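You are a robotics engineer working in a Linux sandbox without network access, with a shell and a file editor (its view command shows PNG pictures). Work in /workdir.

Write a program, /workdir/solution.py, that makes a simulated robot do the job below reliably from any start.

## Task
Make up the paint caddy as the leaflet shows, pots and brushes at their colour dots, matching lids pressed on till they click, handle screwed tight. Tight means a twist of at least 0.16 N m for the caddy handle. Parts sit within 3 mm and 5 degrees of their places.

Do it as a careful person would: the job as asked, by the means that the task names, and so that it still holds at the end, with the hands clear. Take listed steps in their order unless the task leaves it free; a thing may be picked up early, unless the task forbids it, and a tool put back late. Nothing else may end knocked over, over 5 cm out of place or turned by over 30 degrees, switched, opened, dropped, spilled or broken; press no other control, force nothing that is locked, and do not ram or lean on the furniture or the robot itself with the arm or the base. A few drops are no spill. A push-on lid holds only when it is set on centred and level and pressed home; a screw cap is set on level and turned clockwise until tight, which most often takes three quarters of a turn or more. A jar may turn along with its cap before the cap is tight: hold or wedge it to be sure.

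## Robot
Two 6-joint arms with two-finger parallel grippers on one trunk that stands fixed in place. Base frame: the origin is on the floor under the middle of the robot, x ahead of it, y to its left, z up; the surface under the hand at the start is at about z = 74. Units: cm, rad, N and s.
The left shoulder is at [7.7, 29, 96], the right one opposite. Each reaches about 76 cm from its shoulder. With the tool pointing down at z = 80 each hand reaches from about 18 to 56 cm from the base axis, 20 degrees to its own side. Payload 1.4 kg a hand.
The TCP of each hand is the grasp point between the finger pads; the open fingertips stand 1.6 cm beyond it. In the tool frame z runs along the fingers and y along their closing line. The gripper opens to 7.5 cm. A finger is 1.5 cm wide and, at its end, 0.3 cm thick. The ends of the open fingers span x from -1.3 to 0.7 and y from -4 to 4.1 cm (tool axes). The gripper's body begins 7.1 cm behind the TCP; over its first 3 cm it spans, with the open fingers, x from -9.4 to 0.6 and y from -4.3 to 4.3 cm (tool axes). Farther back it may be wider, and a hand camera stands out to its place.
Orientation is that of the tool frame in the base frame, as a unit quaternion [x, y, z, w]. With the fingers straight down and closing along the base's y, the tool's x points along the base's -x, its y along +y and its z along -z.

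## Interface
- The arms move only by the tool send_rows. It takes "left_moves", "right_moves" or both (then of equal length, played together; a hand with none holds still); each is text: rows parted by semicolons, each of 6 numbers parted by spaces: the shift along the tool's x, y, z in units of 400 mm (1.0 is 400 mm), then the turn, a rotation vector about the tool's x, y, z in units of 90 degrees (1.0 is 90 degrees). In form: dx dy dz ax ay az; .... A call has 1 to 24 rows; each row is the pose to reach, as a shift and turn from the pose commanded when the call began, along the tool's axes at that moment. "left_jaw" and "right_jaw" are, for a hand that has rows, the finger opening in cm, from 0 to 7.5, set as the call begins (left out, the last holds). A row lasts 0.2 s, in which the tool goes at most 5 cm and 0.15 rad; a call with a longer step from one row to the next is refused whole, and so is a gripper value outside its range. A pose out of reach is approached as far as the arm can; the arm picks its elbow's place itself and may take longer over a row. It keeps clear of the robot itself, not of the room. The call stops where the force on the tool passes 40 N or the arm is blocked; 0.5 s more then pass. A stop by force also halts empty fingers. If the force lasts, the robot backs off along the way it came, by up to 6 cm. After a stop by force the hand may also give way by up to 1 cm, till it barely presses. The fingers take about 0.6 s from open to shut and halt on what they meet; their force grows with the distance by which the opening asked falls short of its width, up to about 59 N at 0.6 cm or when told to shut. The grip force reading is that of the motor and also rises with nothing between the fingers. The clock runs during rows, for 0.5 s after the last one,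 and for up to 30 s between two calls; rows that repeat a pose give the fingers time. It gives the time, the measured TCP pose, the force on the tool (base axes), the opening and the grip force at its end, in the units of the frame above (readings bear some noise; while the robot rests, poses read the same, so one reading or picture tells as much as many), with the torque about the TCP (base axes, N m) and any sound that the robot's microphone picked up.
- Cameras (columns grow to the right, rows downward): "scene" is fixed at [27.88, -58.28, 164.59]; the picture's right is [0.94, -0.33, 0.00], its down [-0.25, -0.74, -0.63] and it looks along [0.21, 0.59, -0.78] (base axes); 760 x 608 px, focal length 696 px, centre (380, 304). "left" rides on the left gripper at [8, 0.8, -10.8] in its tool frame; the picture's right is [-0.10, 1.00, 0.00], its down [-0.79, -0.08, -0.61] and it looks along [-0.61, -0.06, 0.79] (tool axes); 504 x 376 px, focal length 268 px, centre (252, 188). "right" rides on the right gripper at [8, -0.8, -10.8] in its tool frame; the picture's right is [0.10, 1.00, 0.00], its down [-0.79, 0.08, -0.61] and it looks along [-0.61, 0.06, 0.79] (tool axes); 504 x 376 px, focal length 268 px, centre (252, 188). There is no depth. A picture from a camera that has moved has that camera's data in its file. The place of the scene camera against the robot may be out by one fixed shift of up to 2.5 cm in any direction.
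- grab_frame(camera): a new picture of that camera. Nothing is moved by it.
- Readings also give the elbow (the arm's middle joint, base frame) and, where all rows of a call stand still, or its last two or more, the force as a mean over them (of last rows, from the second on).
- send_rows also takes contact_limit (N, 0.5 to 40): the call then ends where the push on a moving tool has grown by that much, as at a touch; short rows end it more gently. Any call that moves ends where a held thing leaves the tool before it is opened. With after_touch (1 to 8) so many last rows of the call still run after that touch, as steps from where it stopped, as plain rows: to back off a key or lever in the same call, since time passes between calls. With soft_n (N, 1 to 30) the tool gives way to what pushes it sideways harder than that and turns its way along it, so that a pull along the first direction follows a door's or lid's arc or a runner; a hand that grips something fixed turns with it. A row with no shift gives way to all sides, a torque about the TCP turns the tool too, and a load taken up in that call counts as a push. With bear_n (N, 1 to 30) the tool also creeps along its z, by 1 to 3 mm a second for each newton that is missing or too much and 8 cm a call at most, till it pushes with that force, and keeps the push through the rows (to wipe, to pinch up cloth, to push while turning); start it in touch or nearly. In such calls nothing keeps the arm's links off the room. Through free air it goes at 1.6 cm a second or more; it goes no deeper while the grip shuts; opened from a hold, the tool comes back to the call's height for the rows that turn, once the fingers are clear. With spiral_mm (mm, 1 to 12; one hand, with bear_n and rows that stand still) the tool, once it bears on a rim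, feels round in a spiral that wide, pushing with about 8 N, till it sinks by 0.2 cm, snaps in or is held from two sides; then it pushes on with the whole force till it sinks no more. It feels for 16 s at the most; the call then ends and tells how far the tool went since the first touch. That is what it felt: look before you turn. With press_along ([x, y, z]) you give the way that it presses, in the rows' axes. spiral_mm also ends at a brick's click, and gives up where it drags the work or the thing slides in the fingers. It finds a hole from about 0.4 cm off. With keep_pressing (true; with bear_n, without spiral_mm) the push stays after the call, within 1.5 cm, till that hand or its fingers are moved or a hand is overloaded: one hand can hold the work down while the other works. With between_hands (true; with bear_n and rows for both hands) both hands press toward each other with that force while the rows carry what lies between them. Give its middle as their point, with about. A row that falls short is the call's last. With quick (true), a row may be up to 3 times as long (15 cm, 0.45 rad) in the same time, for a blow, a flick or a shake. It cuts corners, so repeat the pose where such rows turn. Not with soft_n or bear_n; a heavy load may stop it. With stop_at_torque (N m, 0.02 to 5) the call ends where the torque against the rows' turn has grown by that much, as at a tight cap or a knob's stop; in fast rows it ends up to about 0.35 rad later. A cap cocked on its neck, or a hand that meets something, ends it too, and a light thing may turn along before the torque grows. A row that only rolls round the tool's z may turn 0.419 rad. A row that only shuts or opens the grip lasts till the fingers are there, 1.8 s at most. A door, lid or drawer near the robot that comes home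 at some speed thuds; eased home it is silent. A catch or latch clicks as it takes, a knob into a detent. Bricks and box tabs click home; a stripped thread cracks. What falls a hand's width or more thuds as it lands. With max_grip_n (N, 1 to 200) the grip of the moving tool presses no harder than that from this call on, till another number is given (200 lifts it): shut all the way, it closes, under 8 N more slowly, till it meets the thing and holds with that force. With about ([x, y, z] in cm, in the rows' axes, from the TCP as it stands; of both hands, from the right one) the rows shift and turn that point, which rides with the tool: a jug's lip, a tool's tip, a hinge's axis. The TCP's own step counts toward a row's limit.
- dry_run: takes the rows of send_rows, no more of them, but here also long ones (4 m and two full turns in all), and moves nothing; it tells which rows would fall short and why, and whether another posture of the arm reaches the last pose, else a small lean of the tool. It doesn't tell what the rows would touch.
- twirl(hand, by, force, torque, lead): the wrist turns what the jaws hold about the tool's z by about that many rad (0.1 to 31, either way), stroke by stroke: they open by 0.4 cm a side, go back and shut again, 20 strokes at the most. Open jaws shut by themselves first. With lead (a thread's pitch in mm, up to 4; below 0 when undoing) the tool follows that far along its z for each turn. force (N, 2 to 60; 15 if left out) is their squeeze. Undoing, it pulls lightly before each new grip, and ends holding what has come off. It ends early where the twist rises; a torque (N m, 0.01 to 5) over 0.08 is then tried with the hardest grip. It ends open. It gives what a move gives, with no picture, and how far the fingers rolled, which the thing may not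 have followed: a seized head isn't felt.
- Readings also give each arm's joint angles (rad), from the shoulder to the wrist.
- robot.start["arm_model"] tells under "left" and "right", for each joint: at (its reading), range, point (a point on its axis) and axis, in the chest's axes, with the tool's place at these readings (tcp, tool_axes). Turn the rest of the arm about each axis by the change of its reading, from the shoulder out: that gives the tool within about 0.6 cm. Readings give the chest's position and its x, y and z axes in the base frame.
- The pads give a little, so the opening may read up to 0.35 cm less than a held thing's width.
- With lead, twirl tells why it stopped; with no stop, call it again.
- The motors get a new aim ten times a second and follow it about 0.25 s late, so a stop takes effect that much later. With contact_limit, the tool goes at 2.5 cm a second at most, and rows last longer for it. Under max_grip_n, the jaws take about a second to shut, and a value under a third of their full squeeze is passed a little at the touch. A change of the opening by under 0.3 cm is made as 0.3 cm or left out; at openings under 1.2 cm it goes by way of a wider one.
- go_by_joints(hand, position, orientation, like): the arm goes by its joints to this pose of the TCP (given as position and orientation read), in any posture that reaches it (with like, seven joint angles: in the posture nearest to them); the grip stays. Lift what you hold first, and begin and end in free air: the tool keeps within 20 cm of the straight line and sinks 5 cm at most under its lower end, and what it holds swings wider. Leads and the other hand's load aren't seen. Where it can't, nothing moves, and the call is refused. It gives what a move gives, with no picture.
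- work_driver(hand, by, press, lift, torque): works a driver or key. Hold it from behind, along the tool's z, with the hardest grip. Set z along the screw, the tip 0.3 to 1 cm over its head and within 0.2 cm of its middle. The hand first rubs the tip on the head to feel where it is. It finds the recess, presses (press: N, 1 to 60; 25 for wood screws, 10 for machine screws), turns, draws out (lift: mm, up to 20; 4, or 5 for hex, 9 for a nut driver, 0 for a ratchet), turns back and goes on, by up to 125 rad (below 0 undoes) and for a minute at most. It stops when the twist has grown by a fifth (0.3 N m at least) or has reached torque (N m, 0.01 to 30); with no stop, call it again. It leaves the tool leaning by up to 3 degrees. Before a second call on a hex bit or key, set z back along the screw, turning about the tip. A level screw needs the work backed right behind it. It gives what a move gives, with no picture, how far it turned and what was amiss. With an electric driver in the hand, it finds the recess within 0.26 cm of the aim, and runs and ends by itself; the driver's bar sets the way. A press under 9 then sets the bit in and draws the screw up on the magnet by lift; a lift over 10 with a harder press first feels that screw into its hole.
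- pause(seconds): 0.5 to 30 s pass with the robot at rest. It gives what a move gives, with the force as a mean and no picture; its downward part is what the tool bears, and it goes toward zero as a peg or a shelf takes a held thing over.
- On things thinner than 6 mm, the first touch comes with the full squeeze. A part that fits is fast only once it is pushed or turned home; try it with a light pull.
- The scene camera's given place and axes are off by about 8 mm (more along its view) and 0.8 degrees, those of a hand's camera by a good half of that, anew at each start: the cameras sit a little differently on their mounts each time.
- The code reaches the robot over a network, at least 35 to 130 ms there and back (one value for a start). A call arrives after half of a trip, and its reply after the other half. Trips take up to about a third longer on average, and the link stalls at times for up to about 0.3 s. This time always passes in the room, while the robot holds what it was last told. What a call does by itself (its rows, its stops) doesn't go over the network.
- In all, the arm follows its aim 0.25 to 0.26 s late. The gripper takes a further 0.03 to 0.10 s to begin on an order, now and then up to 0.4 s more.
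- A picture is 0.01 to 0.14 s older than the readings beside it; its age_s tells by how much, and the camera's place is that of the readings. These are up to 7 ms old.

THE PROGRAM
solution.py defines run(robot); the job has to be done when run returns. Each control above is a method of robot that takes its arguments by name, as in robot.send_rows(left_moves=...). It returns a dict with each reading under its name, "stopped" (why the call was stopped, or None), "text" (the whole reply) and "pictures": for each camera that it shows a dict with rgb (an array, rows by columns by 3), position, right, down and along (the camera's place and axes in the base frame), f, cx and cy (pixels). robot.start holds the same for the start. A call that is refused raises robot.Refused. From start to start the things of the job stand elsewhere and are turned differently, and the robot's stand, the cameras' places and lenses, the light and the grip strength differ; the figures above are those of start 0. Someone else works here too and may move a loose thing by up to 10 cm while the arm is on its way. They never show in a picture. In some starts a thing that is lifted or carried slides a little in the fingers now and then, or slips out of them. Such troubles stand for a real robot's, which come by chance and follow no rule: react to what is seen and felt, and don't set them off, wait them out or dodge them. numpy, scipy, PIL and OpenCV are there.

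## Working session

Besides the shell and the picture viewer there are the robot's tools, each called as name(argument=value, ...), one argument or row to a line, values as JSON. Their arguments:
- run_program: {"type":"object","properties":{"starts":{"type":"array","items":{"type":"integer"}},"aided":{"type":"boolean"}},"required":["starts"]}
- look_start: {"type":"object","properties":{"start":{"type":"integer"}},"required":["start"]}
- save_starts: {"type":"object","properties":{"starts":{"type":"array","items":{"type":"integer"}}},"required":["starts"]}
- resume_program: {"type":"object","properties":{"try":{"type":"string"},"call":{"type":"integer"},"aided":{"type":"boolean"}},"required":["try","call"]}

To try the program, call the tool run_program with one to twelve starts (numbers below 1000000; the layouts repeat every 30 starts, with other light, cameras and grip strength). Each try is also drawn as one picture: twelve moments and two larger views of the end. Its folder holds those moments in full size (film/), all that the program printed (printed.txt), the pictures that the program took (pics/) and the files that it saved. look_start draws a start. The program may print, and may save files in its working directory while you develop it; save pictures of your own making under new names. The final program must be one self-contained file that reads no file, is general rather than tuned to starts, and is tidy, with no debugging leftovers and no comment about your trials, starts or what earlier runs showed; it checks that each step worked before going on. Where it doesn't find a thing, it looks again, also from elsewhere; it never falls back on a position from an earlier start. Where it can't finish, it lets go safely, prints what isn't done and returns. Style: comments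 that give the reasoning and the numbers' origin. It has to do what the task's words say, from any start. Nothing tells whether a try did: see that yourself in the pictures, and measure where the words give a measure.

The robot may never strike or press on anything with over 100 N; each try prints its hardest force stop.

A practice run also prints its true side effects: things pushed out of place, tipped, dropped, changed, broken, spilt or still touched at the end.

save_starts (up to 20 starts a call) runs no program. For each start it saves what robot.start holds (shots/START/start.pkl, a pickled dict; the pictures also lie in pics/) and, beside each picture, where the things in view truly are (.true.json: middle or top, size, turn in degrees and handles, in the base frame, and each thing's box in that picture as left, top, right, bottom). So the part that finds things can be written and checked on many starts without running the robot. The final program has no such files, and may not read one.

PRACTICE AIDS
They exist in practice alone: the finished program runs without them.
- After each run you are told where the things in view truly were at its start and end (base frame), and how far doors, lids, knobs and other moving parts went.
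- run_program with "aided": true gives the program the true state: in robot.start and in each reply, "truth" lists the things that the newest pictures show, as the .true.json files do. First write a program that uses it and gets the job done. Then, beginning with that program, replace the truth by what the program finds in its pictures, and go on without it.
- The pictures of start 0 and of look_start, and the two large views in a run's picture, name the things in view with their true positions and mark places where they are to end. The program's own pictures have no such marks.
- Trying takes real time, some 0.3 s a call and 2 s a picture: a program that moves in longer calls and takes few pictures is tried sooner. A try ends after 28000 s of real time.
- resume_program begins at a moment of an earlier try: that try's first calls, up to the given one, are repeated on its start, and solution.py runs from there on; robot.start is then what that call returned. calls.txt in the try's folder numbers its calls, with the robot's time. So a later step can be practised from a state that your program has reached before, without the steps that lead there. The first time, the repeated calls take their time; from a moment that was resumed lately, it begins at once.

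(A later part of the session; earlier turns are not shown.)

View /workdir/v/leaf.png

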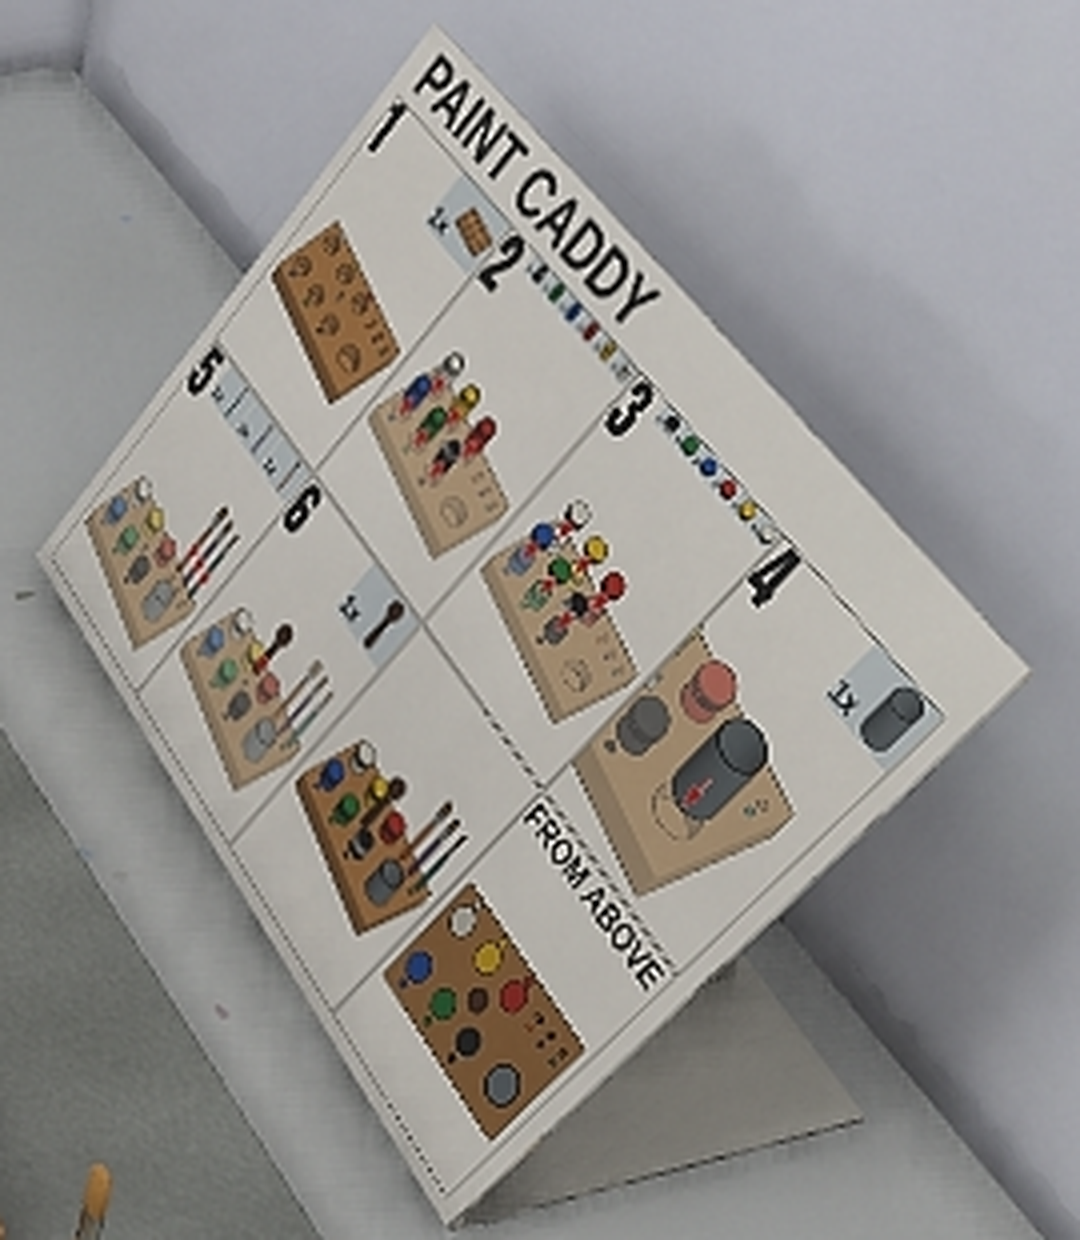

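View /workdir/v/caddy.png

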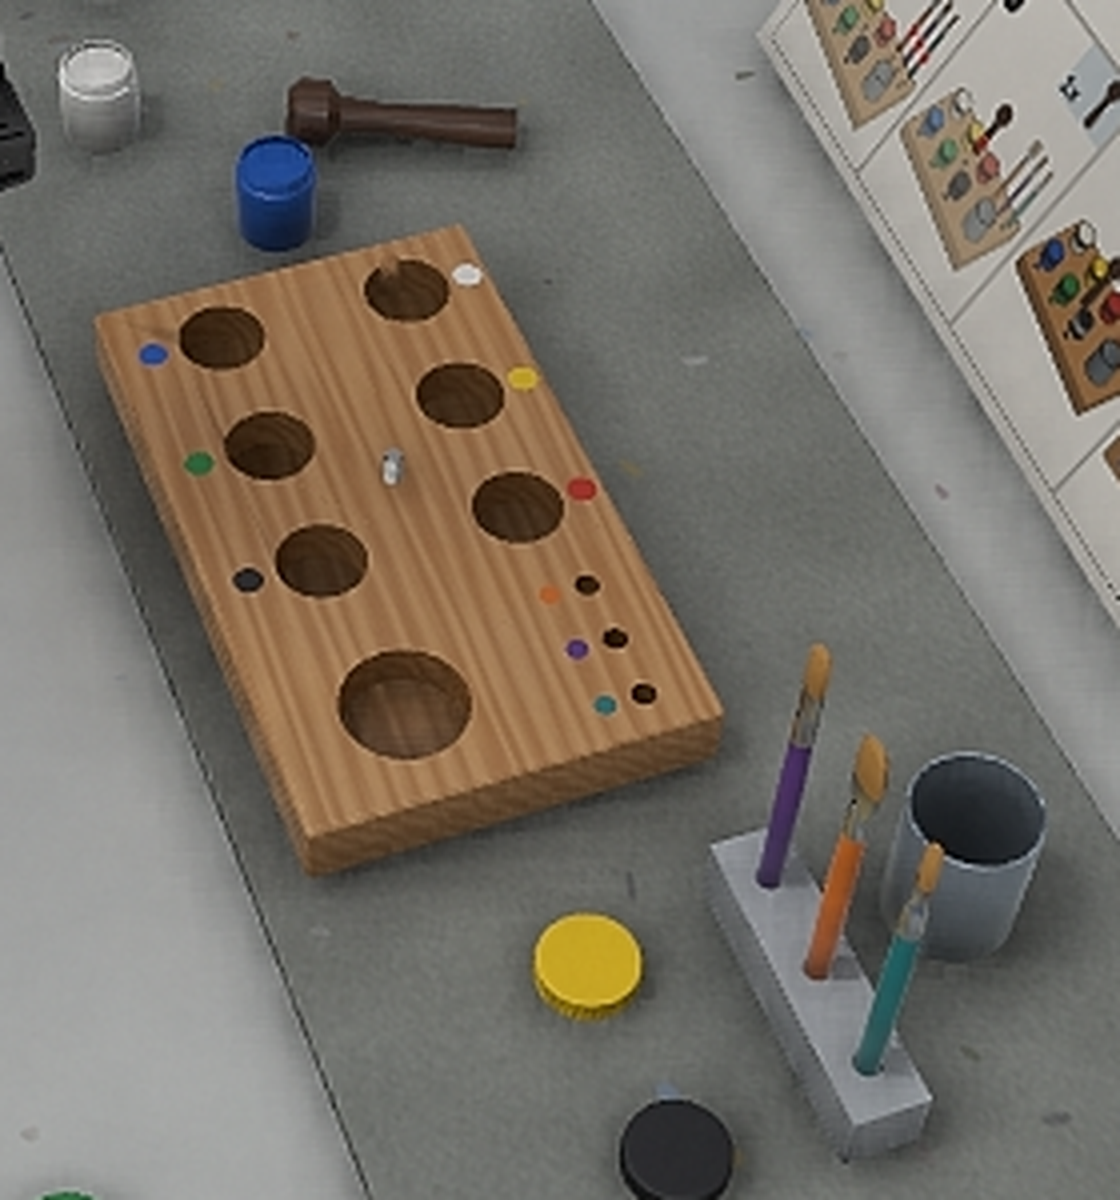

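View /workdir/v/m0.png

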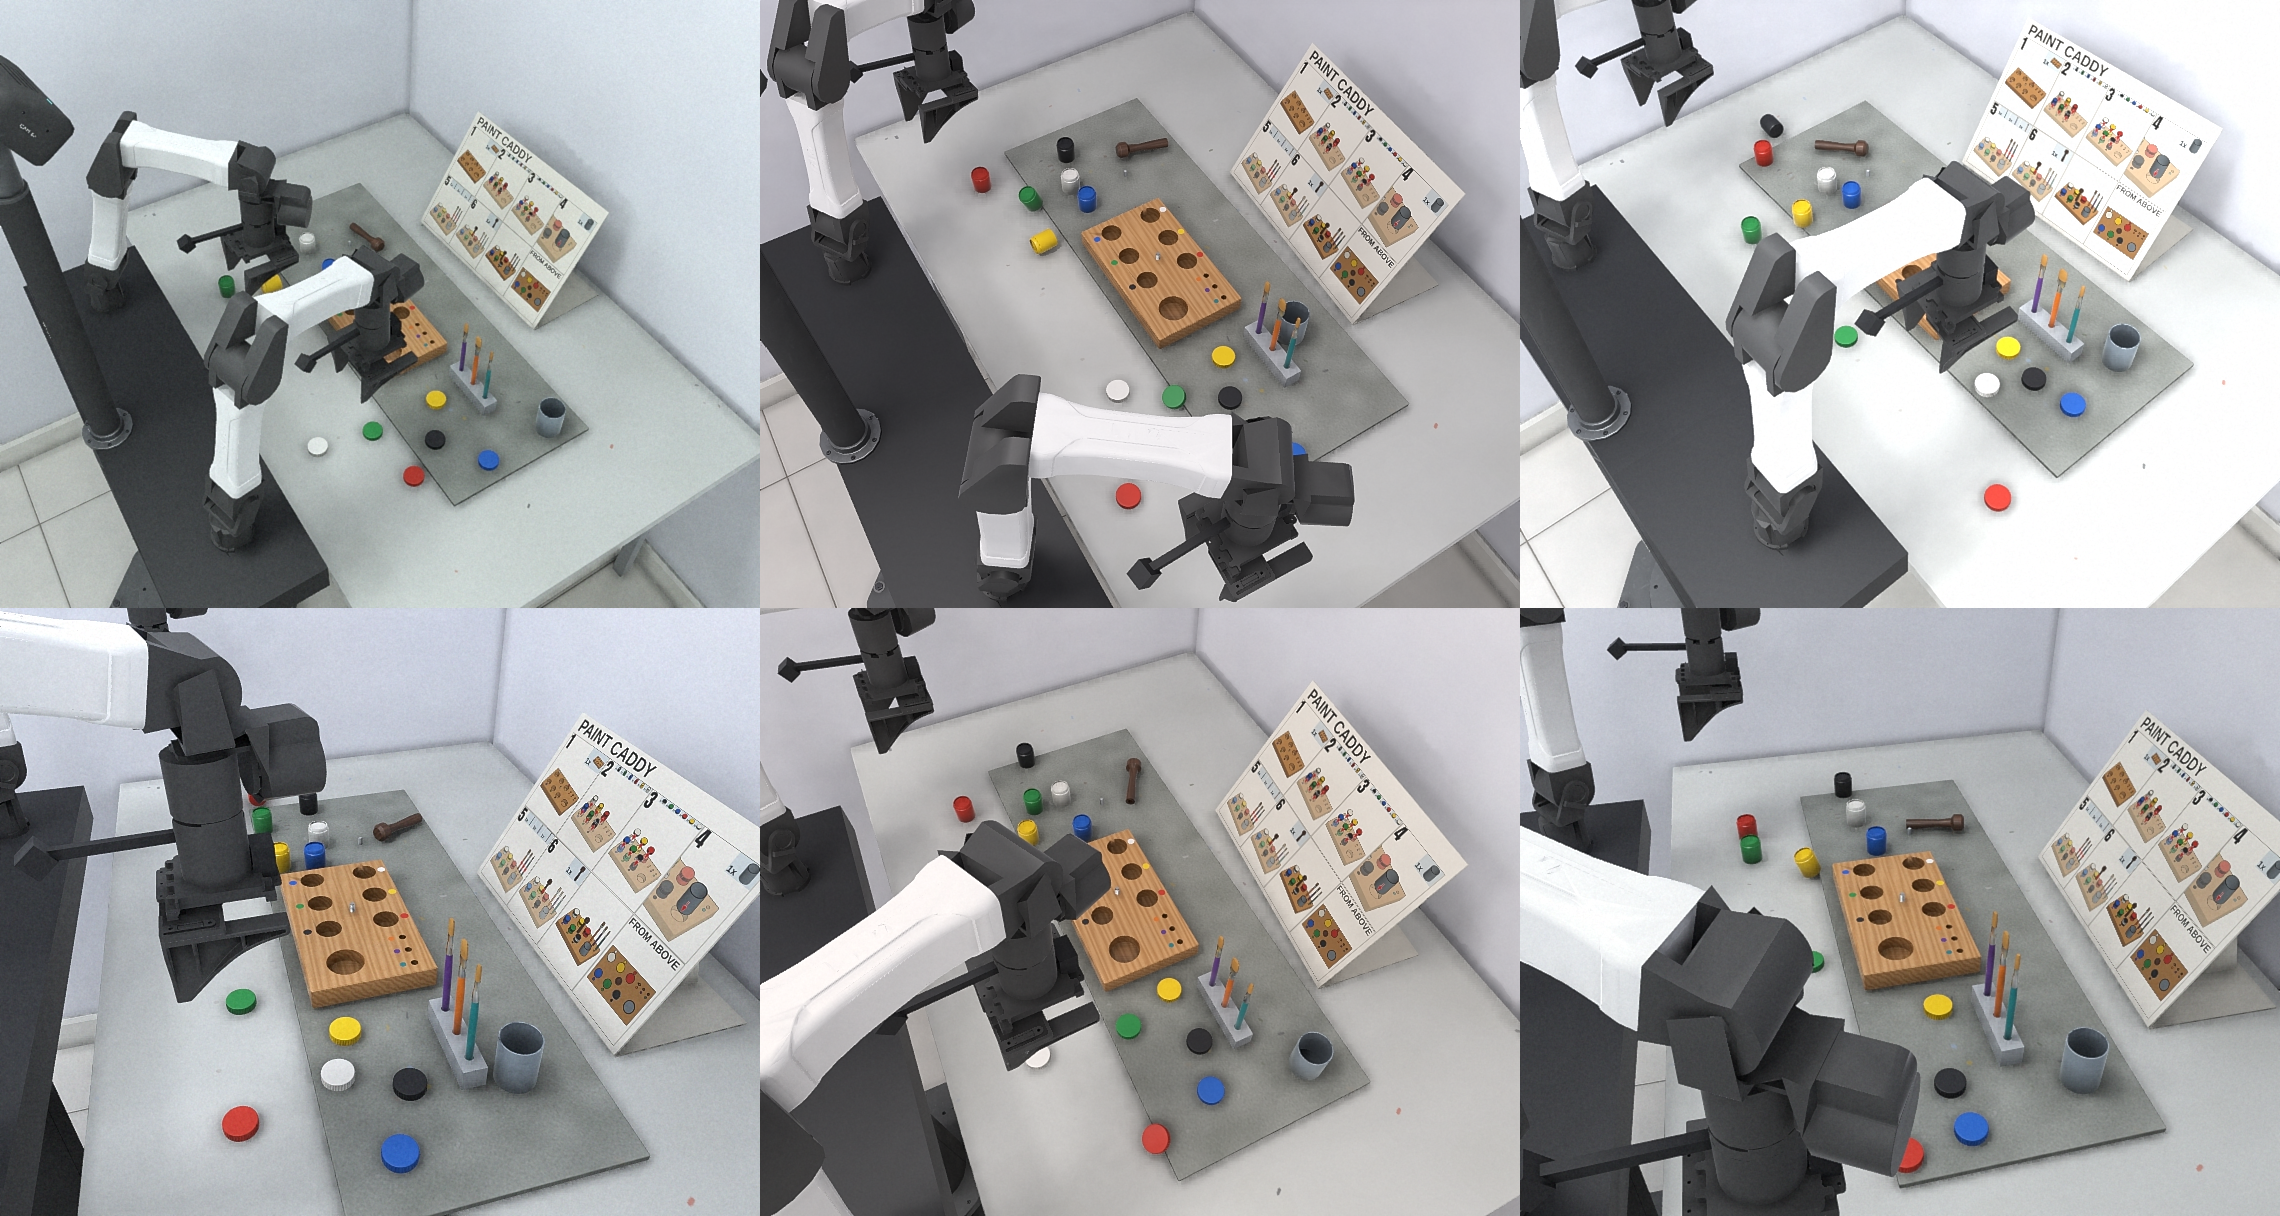

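```bash
cd /workdir; python3 -c "
import json,collections
allt=collections.defaultdict(dict)
for s in range(30):
    for c in ['scene','left','right']:
        d=json.load(open(f'shots/{s}/pics/000_{c}.true.json'))
        for k in d:
            if k not in('time_s','things'): print('extra',k,d[k])
        for t in d['things']: allt[t['name']][s]=t
for n,v in allt.items():
    print(n, list(v.values())[0]['size'], set(k for t in v.values() for k in t))
    print('   ',' | '.join(f\"{s}:{t['centre'][0]:.1f},{t['centre'][1]:.1f},{t['centre'][2]:.1f}\"+(f\" T{t['tilt']}\" if t['tilt'] else '') for s,t in v.items()))
"
```

```text
white paint pot [3.6, 3.6, 4.2] {'foot_top_z', 'tilt', 'yaw', 'box', 'size', 'name', 'centre'}
    0:50.2,37.4,77.0 | 1:53.1,41.7,77.0 | 2:52.6,32.8,77.0 | 3:50.7,36.5,77.0 | 4:53.4,26.1,77.0 | 5:54.5,30.5,77.0 | 6:54.7,38.0,77.0 | 7:52.9,45.3,77.0 | 8:52.2,38.7,77.0 | 9:54.7,38.0,77.0 | 10:54.9,38.6,77.0 | 11:54.7,28.0,77.0 | 12:50.7,40.5,77.0 | 13:55.1,36.2,77.0 | 14:54.7,38.0,77.0 | 15:52.4,29.2,77.0 | 16:54.7,28.0,77.0 | 17:52.9,33.1,77.0 | 18:55.5,39.7,77.0 | 19:54.7,38.0,77.0 | 20:53.4,35.8,77.0 | 21:51.8,35.1,77.0 | 22:55.0,30.3,77.0 | 23:54.7,38.0,77.0 | 24:48.9,38.3,77.0 | 25:54.7,43.0,77.0 | 26:54.7,38.0,77.0 | 27:52.2,39.8,77.0 | 28:53.6,32.3,77.0 | 29:55.0,45.1,77.0
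yellow paint pot [3.6, 3.6, 4.2] {'foot_top_z', 'tilt', 'yaw', 'box', 'size', 'name', 'centre'}
    0:33.0,27.7,76.1 | 1:46.3,28.1,77.0 | 2:39.7,26.3,75.8 T90 | 3:39.5,26.5,75.8 T90 | 4:44.7,21.9,77.0 | 5:46.7,25.0,77.0 | 6:45.4,30.9,77.0 | 7:41.9,31.8,76.5 T18 | 8:38.3,28.6,76.1 | 9:46.6,27.5,77.0 | 10:39.0,34.7,75.8 T90 | 11:48.2,21.7,77.0 | 12:40.9,28.7,76.1 | 13:46.7,30.0,77.0 | 14:38.7,28.5,75.8 T90 | 15:49.2,19.1,77.0 | 16:40.1,21.3,76.1 | 17:45.0,28.8,77.0 | 18:36.7,20.1,76.1 | 19:46.7,30.0,77.0 | 20:44.1,27.1,77.0 | 21:38.5,21.4,76.1 | 22:47.3,23.7,77.0 | 23:24.9,20.9,76.1 | 24:45.7,26.5,77.0 | 25:46.7,35.0,77.0 | 26:35.6,24.2,76.1 | 27:43.9,32.8,77.0 | 28:44.9,23.3,77.0 | 29:34.0,22.4,76.1
red paint pot [3.6, 3.6, 4.2] {'foot_top_z', 'tilt', 'yaw', 'size', 'name', 'centre'}
    0:46.6,51.7,77.0 | 1:45.6,47.7,77.0 | 2:37.3,43.0,76.1 | 3:36.0,46.9,76.1 | 4:48.3,40.4,77.0 | 5:46.0,52.3,75.8 T90 | 6:36.2,43.1,76.1 | 7:32.6,46.1,76.1 | 8:33.6,49.2,76.1 | 9:49.2,51.6,77.0 | 10:47.1,49.1,77.0 | 11:46.0,41.7,77.0 | 12:30.0,47.2,76.1 | 13:34.6,34.0,76.1 | 14:36.4,47.3,76.1 | 15:29.8,35.6,76.1 | 16:30.3,41.1,76.1 | 17:29.7,46.0,76.1 | 18:32.9,42.2,76.1 | 19:50.5,52.2,77.0 | 20:39.4,48.0,75.8 T90 | 22:42.0,40.0,76.5 T19 | 23:37.2,43.5,76.1 | 24:37.9,42.5,76.1 | 25:27.8,43.8,76.1 | 26:38.9,48.2,75.8 T90 | 27:39.6,49.9,75.8 T90 | 28:45.3,38.5,77.0 | 29:39.2,59.3,75.8 T90
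blue paint pot [3.6, 3.6, 4.2] {'foot_top_z', 'tilt', 'yaw', 'box', 'size', 'name', 'centre'}
    0:55.9,28.6,77.0 | 1:55.1,31.6,77.0 | 2:52.8,22.4,77.0 | 3:51.2,30.6,77.0 | 4:54.7,20.0,77.0 | 5:52.5,23.5,77.0 | 6:55.2,27.8,77.0 | 7:54.7,35.0,77.0 | 8:51.7,30.3,77.0 | 9:54.7,30.0,77.0 | 10:54.6,31.1,77.0 | 11:54.7,20.0,77.0 | 12:54.9,32.7,77.0 | 13:54.7,30.0,77.0 | 14:54.7,30.0,77.0 | 15:54.7,20.0,77.0 | 16:53.8,22.4,77.0 | 17:53.4,26.9,77.0 | 18:52.4,32.1,77.0 | 19:54.1,29.0,77.0 | 20:54.7,30.0,77.0 | 21:54.7,30.0,77.0 | 22:54.7,25.0,77.0 | 23:48.6,31.9,77.0 | 24:52.4,32.0,77.0 | 25:54.7,35.0,77.0 | 26:50.5,29.2,77.0 | 27:52.8,28.1,77.0 | 29:54.7,40.0,77.0
green paint pot [3.6, 3.6, 4.2] {'foot_top_z', 'tilt', 'yaw', 'size', 'name', 'centre'}
    0:27.5,39.2,76.1 | 1:31.3,25.7,76.1 | 2:31.0,30.5,76.1 | 3:42.0,36.9,76.5 T20 | 4:35.4,25.0,76.1 | 5:45.5,38.4,77.0 | 6:49.0,38.3,77.0 | 7:32.8,38.8,76.1 | 8:39.1,41.4,75.8 T90 | 9:31.0,41.2,76.1 | 10:32.0,33.6,76.1 | 11:31.7,34.9,76.1 | 12:32.6,37.5,76.1 | 13:49.3,35.4,77.0 | 14:25.0,25.4,76.1 | 15:46.7,28.0,77.0 | 16:39.2,33.5,76.1 | 17:37.5,26.8,76.1 | 18:45.5,37.1,77.0 | 19:46.8,40.3,77.0 | 20:30.7,21.9,76.1 | 21:35.1,33.0,76.1 | 22:46.7,33.0,77.0 | 23:46.7,38.0,77.0 | 24:28.7,27.9,76.1 | 25:46.7,43.0,77.0 | 26:37.5,35.3,76.1 | 27:34.9,33.4,76.1 | 28:44.2,29.1,77.0 | 29:44.6,42.5,77.0
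black paint pot [3.6, 3.6, 4.2] {'foot_top_z', 'tilt', 'yaw', 'size', 'name', 'centre'}
    0:53.5,48.0,77.0 | 1:53.0,52.0,77.0 | 2:54.5,44.1,77.0 | 3:54.0,44.7,77.0 | 4:54.9,47.7,75.8 T90 | 5:55.0,43.7,77.0 | 6:52.0,51.6,77.0 | 7:52.4,56.8,77.0 | 8:48.7,48.7,77.0 | 9:54.7,46.0,77.0 | 10:51.6,57.3,77.0 | 11:52.6,38.5,77.0 | 12:54.7,51.0,77.0 | 13:56.0,49.5,77.0 | 14:50.9,45.1,77.0 | 15:52.2,37.6,77.0 | 16:48.7,37.4,77.0 | 17:49.3,46.0,77.0 | 18:53.2,46.3,77.0 | 19:54.7,46.0,77.0 | 21:50.2,45.0,77.0 | 22:51.2,40.1,77.0 | 23:55.7,49.8,77.0 | 24:52.8,49.4,77.0 | 25:48.6,56.8,77.0 | 26:55.9,50.8,77.0 | 27:53.1,57.7,75.8 T90 | 28:51.3,46.2,77.0 | 29:51.5,50.4,77.0
orange paintbrush [1.6, 0.9, 16.8] {'foot_top_z', 'tilt', 'yaw', 'box', 'size', 'name', 'centre'}
    0:61.2,-16.0,83.3 | 1:61.2,-16.0,83.3 | 2:61.2,-21.0,83.3 | 3:61.2,-16.0,83.3 | 4:61.2,-26.0,83.3 | 5:61.2,-21.0,83.3 | 6:61.2,-16.0,83.3 | 7:61.2,-11.0,83.3 | 8:61.2,-16.0,83.3 | 9:61.2,-16.0,83.3 | 10:61.2,-11.0,83.3 | 11:61.2,-26.0,83.3 | 12:61.2,-11.0,83.3 | 13:61.2,-16.0,83.3 | 14:61.2,-16.0,83.3 | 15:61.2,-26.0,83.3 | 16:61.2,-26.0,83.3 | 17:61.2,-16.0,83.3 | 18:61.2,-16.0,83.3 | 19:61.2,-16.0,83.3 | 20:61.2,-16.0,83.3 | 21:61.2,-16.0,83.3 | 22:61.2,-21.0,83.3 | 23:61.2,-16.0,83.3 | 24:61.2,-16.0,83.3 | 25:61.2,-11.0,83.3 | 26:61.2,-16.0,83.3 | 27:61.2,-16.0,83.3 | 28:61.2,-21.0,83.3 | 29:61.2,-6.0,83.3
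purple paintbrush [1.1, 0.9, 16.8] {'foot_top_z', 'tilt', 'yaw', 'box', 'size', 'name', 'centre'}
    0:61.2,-12.0,83.3 | 1:61.2,-12.0,83.3 | 2:61.2,-17.0,83.3 | 3:61.2,-12.0,83.3 | 4:61.2,-22.0,83.3 | 5:61.2,-17.0,83.3 | 6:61.2,-12.0,83.3 | 7:61.2,-7.0,83.3 | 8:61.2,-12.0,83.3 | 9:61.2,-12.0,83.3 | 10:61.2,-7.0,83.3 | 11:61.2,-22.0,83.3 | 12:61.2,-7.0,83.3 | 13:61.2,-12.0,83.3 | 14:61.2,-12.0,83.3 | 15:61.2,-22.0,83.3 | 16:61.2,-22.0,83.3 | 17:61.2,-12.0,83.3 | 18:61.2,-12.0,83.3 | 19:61.2,-12.0,83.3 | 20:61.2,-12.0,83.3 | 21:61.2,-12.0,83.3 | 22:61.2,-17.0,83.3 | 23:61.2,-12.0,83.3 | 24:61.2,-12.0,83.3 | 25:61.2,-7.0,83.3 | 26:61.2,-12.0,83.3 | 27:61.2,-12.0,83.3 | 28:61.2,-17.0,83.3 | 29:61.2,-2.0,83.3
teal paintbrush [0.9, 0.9, 16.8] {'foot_top_z', 'tilt', 'yaw', 'box', 'size', 'name', 'centre'}
    0:61.2,-20.0,83.3 | 1:61.2,-20.0,83.3 | 2:61.2,-25.0,83.3 | 3:61.2,-20.0,83.3 | 4:61.2,-30.0,83.3 | 5:61.2,-25.0,83.3 | 6:61.2,-20.0,83.3 | 7:61.2,-15.0,83.3 | 8:61.2,-20.0,83.3 | 9:61.2,-20.0,83.3 | 10:61.2,-15.0,83.3 | 11:61.2,-30.0,83.3 | 12:61.2,-15.0,83.3 | 13:61.2,-20.0,83.3 | 14:61.2,-20.0,83.3 | 15:61.2,-30.0,83.3 | 16:61.2,-30.0,83.3 | 17:61.2,-20.0,83.3 | 18:61.2,-20.0,83.3 | 19:61.2,-20.0,83.3 | 20:61.2,-20.0,83.3 | 21:61.2,-20.0,83.3 | 22:61.2,-25.0,83.3 | 23:61.2,-20.0,83.3 | 24:61.2,-20.0,83.3 | 25:61.2,-15.0,83.3 | 26:61.2,-20.0,83.3 | 27:61.2,-20.0,83.3 | 28:61.2,-25.0,83.3 | 29:61.2,-10.0,83.3
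rinse beaker [5.0, 5.0, 6.6] {'foot_top_z', 'tilt', 'yaw', 'box', 'size', 'name', 'centre'}
    0:68.0,-13.8,78.2 | 1:71.2,-28.3,78.2 | 2:68.7,-35.7,78.2 | 3:66.9,-13.8,78.2 | 4:66.3,-36.4,78.2 | 5:66.3,-26.9,78.2 | 6:68.3,-28.6,78.2 | 7:68.7,-21.0,78.2 | 8:69.3,-26.3,78.2 | 9:69.9,-19.2,78.2 | 10:71.1,-10.1,78.2 | 11:67.1,-30.3,78.2 | 12:70.5,-14.3,78.2 | 13:67.0,-14.3,78.2 | 14:67.5,-26.3,78.2 | 15:70.1,-35.2,78.2 | 16:66.8,-38.3,78.2 | 17:68.9,-23.4,78.2 | 18:66.3,-26.9,78.2 | 19:64.2,-25.9,78.2 | 20:70.0,-27.8,78.2 | 21:71.7,-24.4,78.2 | 22:68.1,-32.3,78.2 | 23:71.0,-22.8,78.2 | 24:68.5,-34.3,78.2 | 25:62.2,-20.5,78.2 | 26:64.8,-31.0,78.2 | 27:61.1,-25.5,78.2 | 28:65.4,-37.9,78.2 | 29:62.0,-16.2,78.2
white pot lid [4.0, 4.0, 1.1] {'foot_top_z', 'tilt', 'yaw', 'box', 'size', 'name', 'centre'}
    0:42.9,-23.3,75.2 T21 | 1:31.9,-11.4,74.5 | 2:28.6,-16.1,74.5 | 3:35.7,-8.0,74.5 | 4:46.3,-26.8,75.4 | 5:46.6,-21.5,75.4 | 6:32.3,-10.2,74.5 | 7:33.7,-14.8,74.5 | 8:32.0,-9.4,74.5 | 9:43.1,-22.9,75.3 T22 | 10:38.5,-18.5,74.5 | 11:46.7,-30.0,75.4 | 12:45.0,-11.8,75.4 | 13:35.0,-9.1,74.5 | 14:34.4,-12.9,74.5 | 15:46.7,-30.0,75.4 | 16:45.3,-31.6,75.4 | 17:44.1,-18.1,75.4 | 18:47.5,-18.0,75.4 | 19:30.4,-12.8,74.5 | 20:47.6,-16.2,75.4 | 21:46.7,-20.0,75.4 | 22:44.6,-26.6,75.4 | 23:29.4,-16.5,74.5 | 24:46.7,-20.0,75.4 | 25:45.9,-17.8,75.4 | 26:29.1,-10.5,74.5 | 27:32.2,-18.6,74.5 | 28:42.9,-27.2,75.2 T20 | 29:32.5,0.5,74.5
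yellow pot lid [4.0, 4.0, 1.1] {'foot_top_z', 'tilt', 'yaw', 'box', 'size', 'name', 'centre'}
    0:54.2,-12.0,75.4 | 1:54.2,-12.0,75.4 | 2:53.7,-19.2,75.4 | 3:54.2,-12.0,75.4 | 4:53.9,-23.7,75.4 | 5:48.9,-15.1,75.4 | 6:55.2,-9.1,75.4 | 7:54.8,-5.6,75.4 | 8:54.2,-12.0,75.4 | 9:51.9,-10.9,75.4 | 10:54.2,-7.0,75.4 | 11:54.2,-22.0,75.4 | 12:51.8,-9.0,75.4 | 13:54.2,-12.0,75.4 | 14:54.2,-12.0,75.4 | 15:54.7,-19.4,75.4 | 16:50.7,-23.2,75.4 | 17:54.9,-10.6,75.4 | 18:54.9,-9.2,75.4 | 19:55.8,-12.6,75.4 | 20:55.4,-10.5,75.4 | 21:54.2,-12.0,75.4 | 22:54.2,-17.0,75.4 | 23:54.2,-10.6,75.4 | 24:54.2,-12.0,75.4 | 25:53.4,-7.9,75.4 | 26:54.7,-9.3,75.4 | 27:54.2,-12.0,75.4 | 28:54.2,-17.0,75.4 | 29:52.6,-2.6,75.4
red pot lid [4.0, 4.0, 1.1] {'foot_top_z', 'tilt', 'yaw', 'box', 'size', 'name', 'centre'}
    0:49.8,-34.0,75.4 | 1:44.4,-34.5,75.2 T21 | 2:40.8,-31.0,74.5 | 3:27.9,-24.9,74.5 | 4:34.6,-41.7,74.5 | 5:35.0,-24.5,74.5 | 6:43.3,-28.9,75.3 T24 | 7:45.2,-26.9,75.4 | 8:35.6,-25.2,74.5 | 9:28.7,-27.8,74.5 | 10:50.2,-30.2,75.4 T27 | 11:35.6,-31.9,74.5 | 12:47.1,-26.5,75.4 | 13:36.6,-21.9,74.5 | 14:37.3,-27.5,74.5 | 15:35.4,-43.4,74.5 | 16:25.8,-33.1,74.5 | 17:46.4,-31.8,75.4 | 18:32.9,-28.7,74.5 | 19:38.8,-23.0,74.5 | 20:28.2,-15.9,74.5 | 21:32.9,-16.2,74.5 | 22:44.8,-36.0,75.4 | 23:46.5,-35.5,75.3 T23 | 24:45.7,-31.9,75.4 | 25:46.3,-25.4,75.4 | 26:39.3,-30.2,74.5 | 27:42.3,-27.1,75.1 T16 | 28:42.1,-34.0,75.0 T15 | 29:30.9,-18.2,74.5
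blue pot lid [4.0, 4.0, 1.1] {'foot_top_z', 'tilt', 'yaw', 'box', 'size', 'name', 'centre'}
    0:54.2,-28.0,75.4 | 1:48.3,-26.9,75.4 | 2:54.3,-35.9,75.4 | 3:53.4,-32.7,75.4 | 4:54.2,-38.0,75.4 | 5:50.6,-33.2,75.4 | 6:53.4,-26.2,75.4 | 7:53.3,-25.3,75.4 | 8:54.2,-28.0,75.4 | 9:54.2,-28.0,75.4 | 10:54.2,-23.0,75.4 | 11:54.6,-40.5,75.4 | 12:54.2,-23.0,75.4 | 13:49.8,-35.3,75.4 T28 | 14:54.2,-28.0,75.4 | 15:55.6,-40.1,75.4 | 16:55.9,-36.6,75.4 | 17:54.2,-28.0,75.4 | 18:54.5,-30.9,75.4 | 19:54.7,-30.4,75.4 | 20:51.9,-29.3,75.4 | 21:55.9,-31.5,75.4 | 22:52.4,-37.7,75.4 | 23:55.4,-35.6,75.2 T21 | 24:52.4,-27.4,75.4 | 25:55.1,-28.5,75.4 | 26:55.1,-28.7,75.4 | 27:52.4,-31.4,75.4 | 28:49.3,-33.1,75.4 | 29:52.4,-18.4,75.4
green pot lid [4.0, 4.0, 1.1] {'foot_top_z', 'tilt', 'yaw', 'box', 'size', 'name', 'centre'}
    0:33.1,-15.9,74.5 | 1:37.7,1.4,74.5 | 2:39.4,-18.4,74.5 | 3:43.0,-14.1,75.2 T20 | 4:35.0,-4.4,74.5 | 5:37.0,-5.5,74.5 | 6:46.7,-12.0,75.4 | 7:39.2,8.5,74.5 | 8:46.7,-12.0,75.4 | 9:27.7,4.2,74.5 | 10:40.3,-11.8,74.5 | 11:37.6,-2.9,74.5 | 12:30.8,2.7,74.5 | 13:45.3,-10.8,75.4 | 14:46.7,-12.0,75.4 | 15:31.7,-23.6,74.5 | 16:43.4,-23.5,75.4 T26 | 17:44.7,-9.3,75.4 | 18:32.3,-14.4,74.5 | 19:28.4,-2.0,74.5 | 20:31.3,-6.1,74.5 | 21:38.7,-8.4,74.5 | 22:43.1,-18.7,75.2 T22 | 23:32.3,-7.2,74.5 | 24:38.2,-8.7,74.5 | 25:45.7,-10.3,75.4 | 26:37.6,-13.5,74.5 | 27:36.3,-10.6,74.5 | 28:39.8,-2.9,74.5 | 29:46.7,-2.0,75.4
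black pot lid [4.0, 4.0, 1.1] {'foot_top_z', 'tilt', 'yaw', 'box', 'size', 'name', 'centre'}
    0:54.2,-20.0,75.4 | 1:55.3,-21.4,75.4 | 2:48.3,-26.9,75.4 | 3:50.7,-19.1,75.4 | 4:52.9,-30.7,75.4 | 5:54.2,-25.0,75.4 | 6:55.5,-18.8,75.4 | 7:52.8,-18.4,75.4 | 8:54.2,-20.0,75.4 | 9:49.7,-17.8,75.4 | 10:55.0,-16.8,75.4 | 11:54.3,-29.2,75.4 | 12:54.6,-17.0,75.4 | 13:53.1,-21.0,75.4 | 14:52.9,-19.3,75.4 | 15:54.2,-30.0,75.4 | 16:54.2,-30.0,75.4 | 17:54.2,-20.0,75.4 | 18:54.2,-20.0,75.4 | 19:54.4,-21.4,75.4 | 20:54.2,-20.0,75.4 | 21:54.2,-20.0,75.4 | 22:53.3,-22.8,75.4 | 23:50.9,-18.5,75.4 | 24:54.2,-20.0,75.4 | 25:54.2,-15.0,75.4 | 26:51.6,-18.5,75.4 | 27:54.2,-20.0,75.4 | 28:49.2,-24.0,75.4 | 29:49.2,-9.5,75.4
caddy handle [3.1, 3.1, 10.7] {'foot_top_z', 'tilt', 'yaw', 'size', 'name', 'centre'}
    20:62.3,41.1,76.2 T86 | 21:61.3,39.5,76.2 T86 | 28:67.6,30.9,76.2 T86
```

View /workdir/v/m1.png

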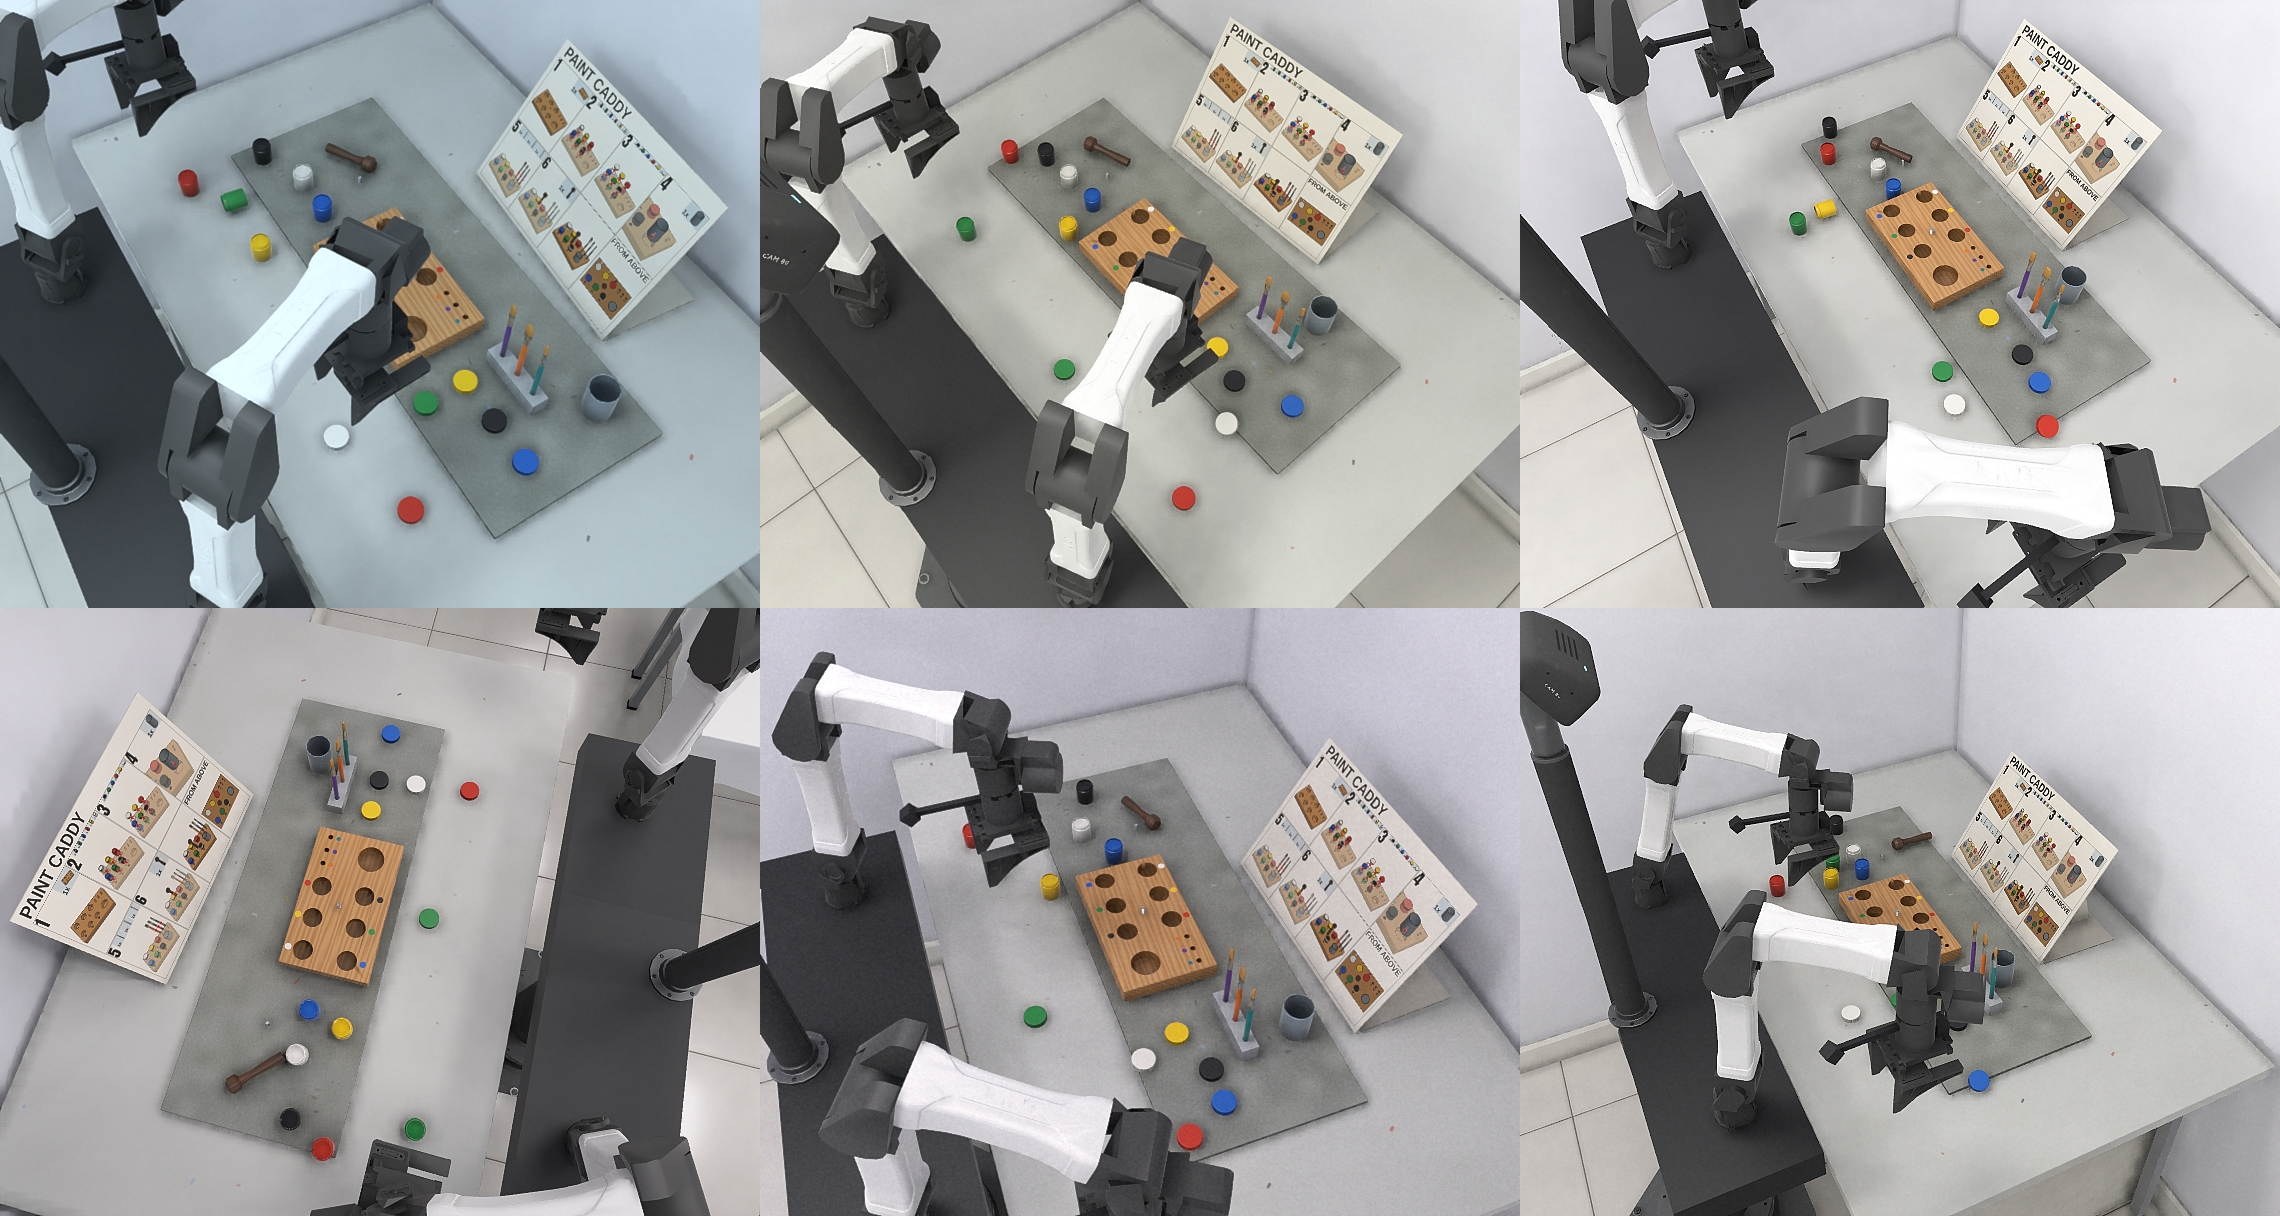

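```bash
cd /workdir; python3 -c "
from PIL import Image
import pickle, numpy as np
W=Image.new('RGB',(570*4,456*4))
for i in range(16):
    s=pickle.load(open(f'shots/{14+i}/start.pkl','rb'))
    W.paste(Image.fromarray(s['pictures']['scene']['rgb']).resize((570,456),Image.LANCZOS),(570*(i%4),456*(i//4)))
W.save(f'v/m2.png')
for i in range(40):
    s=pickle.load(open(f'shots/{i}/start.pkl','rb'))
    p=s['pictures']
    print(i,p['scene']['position'],p['scene']['f'],p['left']['f'],p['right']['f'],s['left_position'],s['right_position'],s['chest position'])
"
```

```text
0 [ 27.88 -58.28 164.59] 695.7 267.8 267.8 [31.0, 11.96, 97.54] [25.63, -46.3, 100.47] [-0.0, -0.01, 96.0]
1 [  -2.8  -107.03  216.13] 835.2 267.8 267.8 [27.1, 45.6, 97.19] [25.72, -47.35, 101.13] [0.0, -0.0, 96.02]
2 [ -7.33 -98.82 210.18] 835.2 267.8 267.8 [26.57, 7.4, 100.48] [33.7, -21.26, 97.51] [-0.01, 0.0, 96.0]
3 [  2.91 -69.03 195.27] 834.2 267.8 267.8 [25.98, 46.31, 97.32] [26.51, -46.19, 100.64] [0.01, -0.02, 96.0]
4 [ -9.5  -74.43 188.97] 835.2 267.8 267.8 [29.64, 41.04, 97.27] [32.07, -27.85, 100.38] [-0.01, -0.0, 96.01]
5 [ 37.82 -70.5  135.23] 661.4 267.8 267.8 [27.52, 44.2, 97.3] [32.76, -22.72, 97.42] [-0.01, -0.0, 96.0]
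6 [ 31.82 -45.62 161.36] 597.5 267.8 267.8 [26.47, 45.24, 97.21] [29.25, -15.93, 101.62] [0.01, -0.01, 96.0]
7 [ 32.91 -74.41 146.52] 731.6 267.8 267.8 [25.53, 46.98, 97.23] [26.63, -45.16, 97.17] [0.01, 0.01, 96.01]
8 [ 11.86 -59.9  191.23] 835.2 267.8 267.8 [26.45, 45.35, 100.32] [29.58, -15.66, 101.78] [-0.0, -0.02, 95.99]
9 [ -1.53 -51.42 201.25] 766.1 267.8 267.8 [25.93, 45.93, 97.23] [29.35, -15.82, 100.91] [-0.0, -0.01, 96.01]
10 [ 11.99 -47.27 166.16] 548.9 267.8 267.8 [25.66, 46.62, 102.28] [26.49, -45.44, 97.28] [-0.0, -0.0, 96.0]
11 [ 38.44  29.53 181.29] 573.1 267.8 267.8 [28.79, 42.35, 97.17] [23.03, -49.73, 101.33] [0.01, 0.01, 96.0]
12 [ 21.99 -76.45 192.23] 835.2 267.8 267.8 [29.11, 16.38, 99.51] [27.29, -45.23, 97.19] [-0.01, -0.01, 96.02]
13 [  -6.17 -115.49  202.94] 835.2 267.8 267.8 [30.78, 11.94, 97.78] [26.24, -46.14, 100.77] [0.02, -0.0, 96.01]
14 [ 24.73 -51.85 168.08] 680.5 267.8 267.8 [27.02, 45.49, 97.36] [25.85, -47.02, 99.74] [-0.01, 0.03, 96.01]
15 [  5.96 -55.41 161.36] 570.5 267.8 267.8 [28.87, 41.4, 97.27] [31.24, -24.36, 97.42] [-0.01, -0.0, 95.99]
16 [ 39.83 -82.93 137.32] 542.7 267.8 267.8 [28.86, 41.66, 97.33] [31.48, -23.99, 97.48] [-0.0, -0.0, 95.99]
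17 [ 36.89 -76.68 149.56] 730.8 267.8 267.8 [31.85, 9.96, 97.68] [25.19, -47.24, 101.17] [-0.01, -0.02, 95.99]
18 [ 27.4  -61.77 160.05] 696.9 267.8 267.8 [31.21, 11.88, 97.76] [25.42, -46.73, 97.33] [-0.01, 0.0, 96.01]
19 [ -6.94  60.97 198.32] 835.2 267.8 267.8 [30.62, 12.49, 97.58] [25.63, -46.75, 97.17] [0.02, 0.01, 96.01]
20 [ 10.53 -43.89 172.13] 563.5 267.8 267.8 [30.68, 13.01, 97.56] [25.68, -46.58, 97.29] [-0.0, -0.01, 95.99]
21 [ 38.07 -66.04 156.41] 701.6 267.8 267.8 [31.18, 11.47, 97.61] [25.91, -46.12, 97.23] [0.0, 0.01, 96.0]
22 [ 28.58 -47.95 167.54] 553.9 267.8 267.8 [28.35, 43.06, 97.19] [35.46, -26.55, 97.45] [0.01, -0.0, 96.01]
23 [ 23.84 -52.99 167.72] 676.5 267.8 267.8 [26.47, 45.37, 97.22] [25.68, -46.66, 97.34] [-0.01, -0.0, 96.0]
24 [ 10.31 -39.42 171.12] 573.1 267.8 267.8 [26.88, 44.8, 100.82] [25.32, -47.52, 97.12] [-0.01, -0.02, 95.99]
25 [-28.81 -69.08 214.52] 835.2 267.8 267.8 [34.52, 19.6, 97.52] [30.6, -13.99, 101.29] [0.01, 0.02, 96.02]
26 [ 17.96 -46.77 170.32] 670.5 267.8 267.8 [27.01, 44.96, 97.31] [25.24, -47.16, 97.29] [-0.01, -0.01, 96.01]
27 [ 26.03 -49.07 172.77] 676.6 267.8 267.8 [26.72, 45.34, 100.67] [25.56, -46.64, 97.18] [-0.0, 0.0, 96.03]
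28 [  16.48 -102.61  152.56] 835.2 267.8 267.8 [27.81, 43.03, 97.2] [36.41, -24.73, 97.5] [0.01, -0.01, 95.98]
29 [ -7.16   4.31 213.97] 835.2 267.8 267.8 [28.78, 17.23, 102.44] [28.01, -42.82, 97.12] [0.01, -0.0, 95.99]
30 [-15.23 -83.3  215.02] 835.2 267.8 267.8 [31.34, 11.41, 97.57] [29.97, -14.36, 97.53] [-0.01, -0.01, 95.99]
31 [ -0.84 -15.42 215.27] 835.2 267.8 267.8 [31.37, 10.72, 97.64] [25.53, -46.88, 102.53] [0.01, 0.0, 96.0]
32 [ 34.08  16.93 181.3 ] 511.1 267.8 267.8 [26.71, 6.71, 101.11] [33.17, -22.05, 97.5] [0.01, 0.01, 96.01]
33 [ 11.74 -77.32 192.02] 817.6 267.8 267.8 [25.96, 46.32, 97.32] [26.46, -46.1, 97.17] [-0.0, -0.02, 95.99]
34 [ 29.35 -56.41 171.73] 562.8 267.8 267.8 [26.49, 5.77, 97.8] [30.63, -24.77, 97.48] [0.01, 0.0, 96.0]
35 [ 25.48 -54.29 167.62] 722.9 267.8 267.8 [27.58, 44.0, 100.99] [24.42, -47.87, 97.19] [0.0, 0.02, 96.01]
36 [ -11.22 -110.91  116.55] 835.2 267.8 267.8 [26.79, 45.5, 97.17] [25.1, -47.06, 99.56] [-0.01, -0.01, 96.01]
37 [ 23.99 -63.25 157.28] 835.2 267.8 267.8 [34.02, 20.14, 97.56] [27.16, -45.34, 97.18] [-0.01, 0.01, 95.98]
38 [ 21.48 -52.57 165.95] 531.1 267.8 267.8 [31.29, 13.04, 97.85] [25.48, -46.62, 97.22] [-0.0, 0.01, 96.0]
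39 [ 25.72  -9.75 185.39] 495.2 267.8 267.8 [26.12, 45.88, 97.23] [25.98, -46.42, 97.25] [-0.02, -0.0, 95.99]
```

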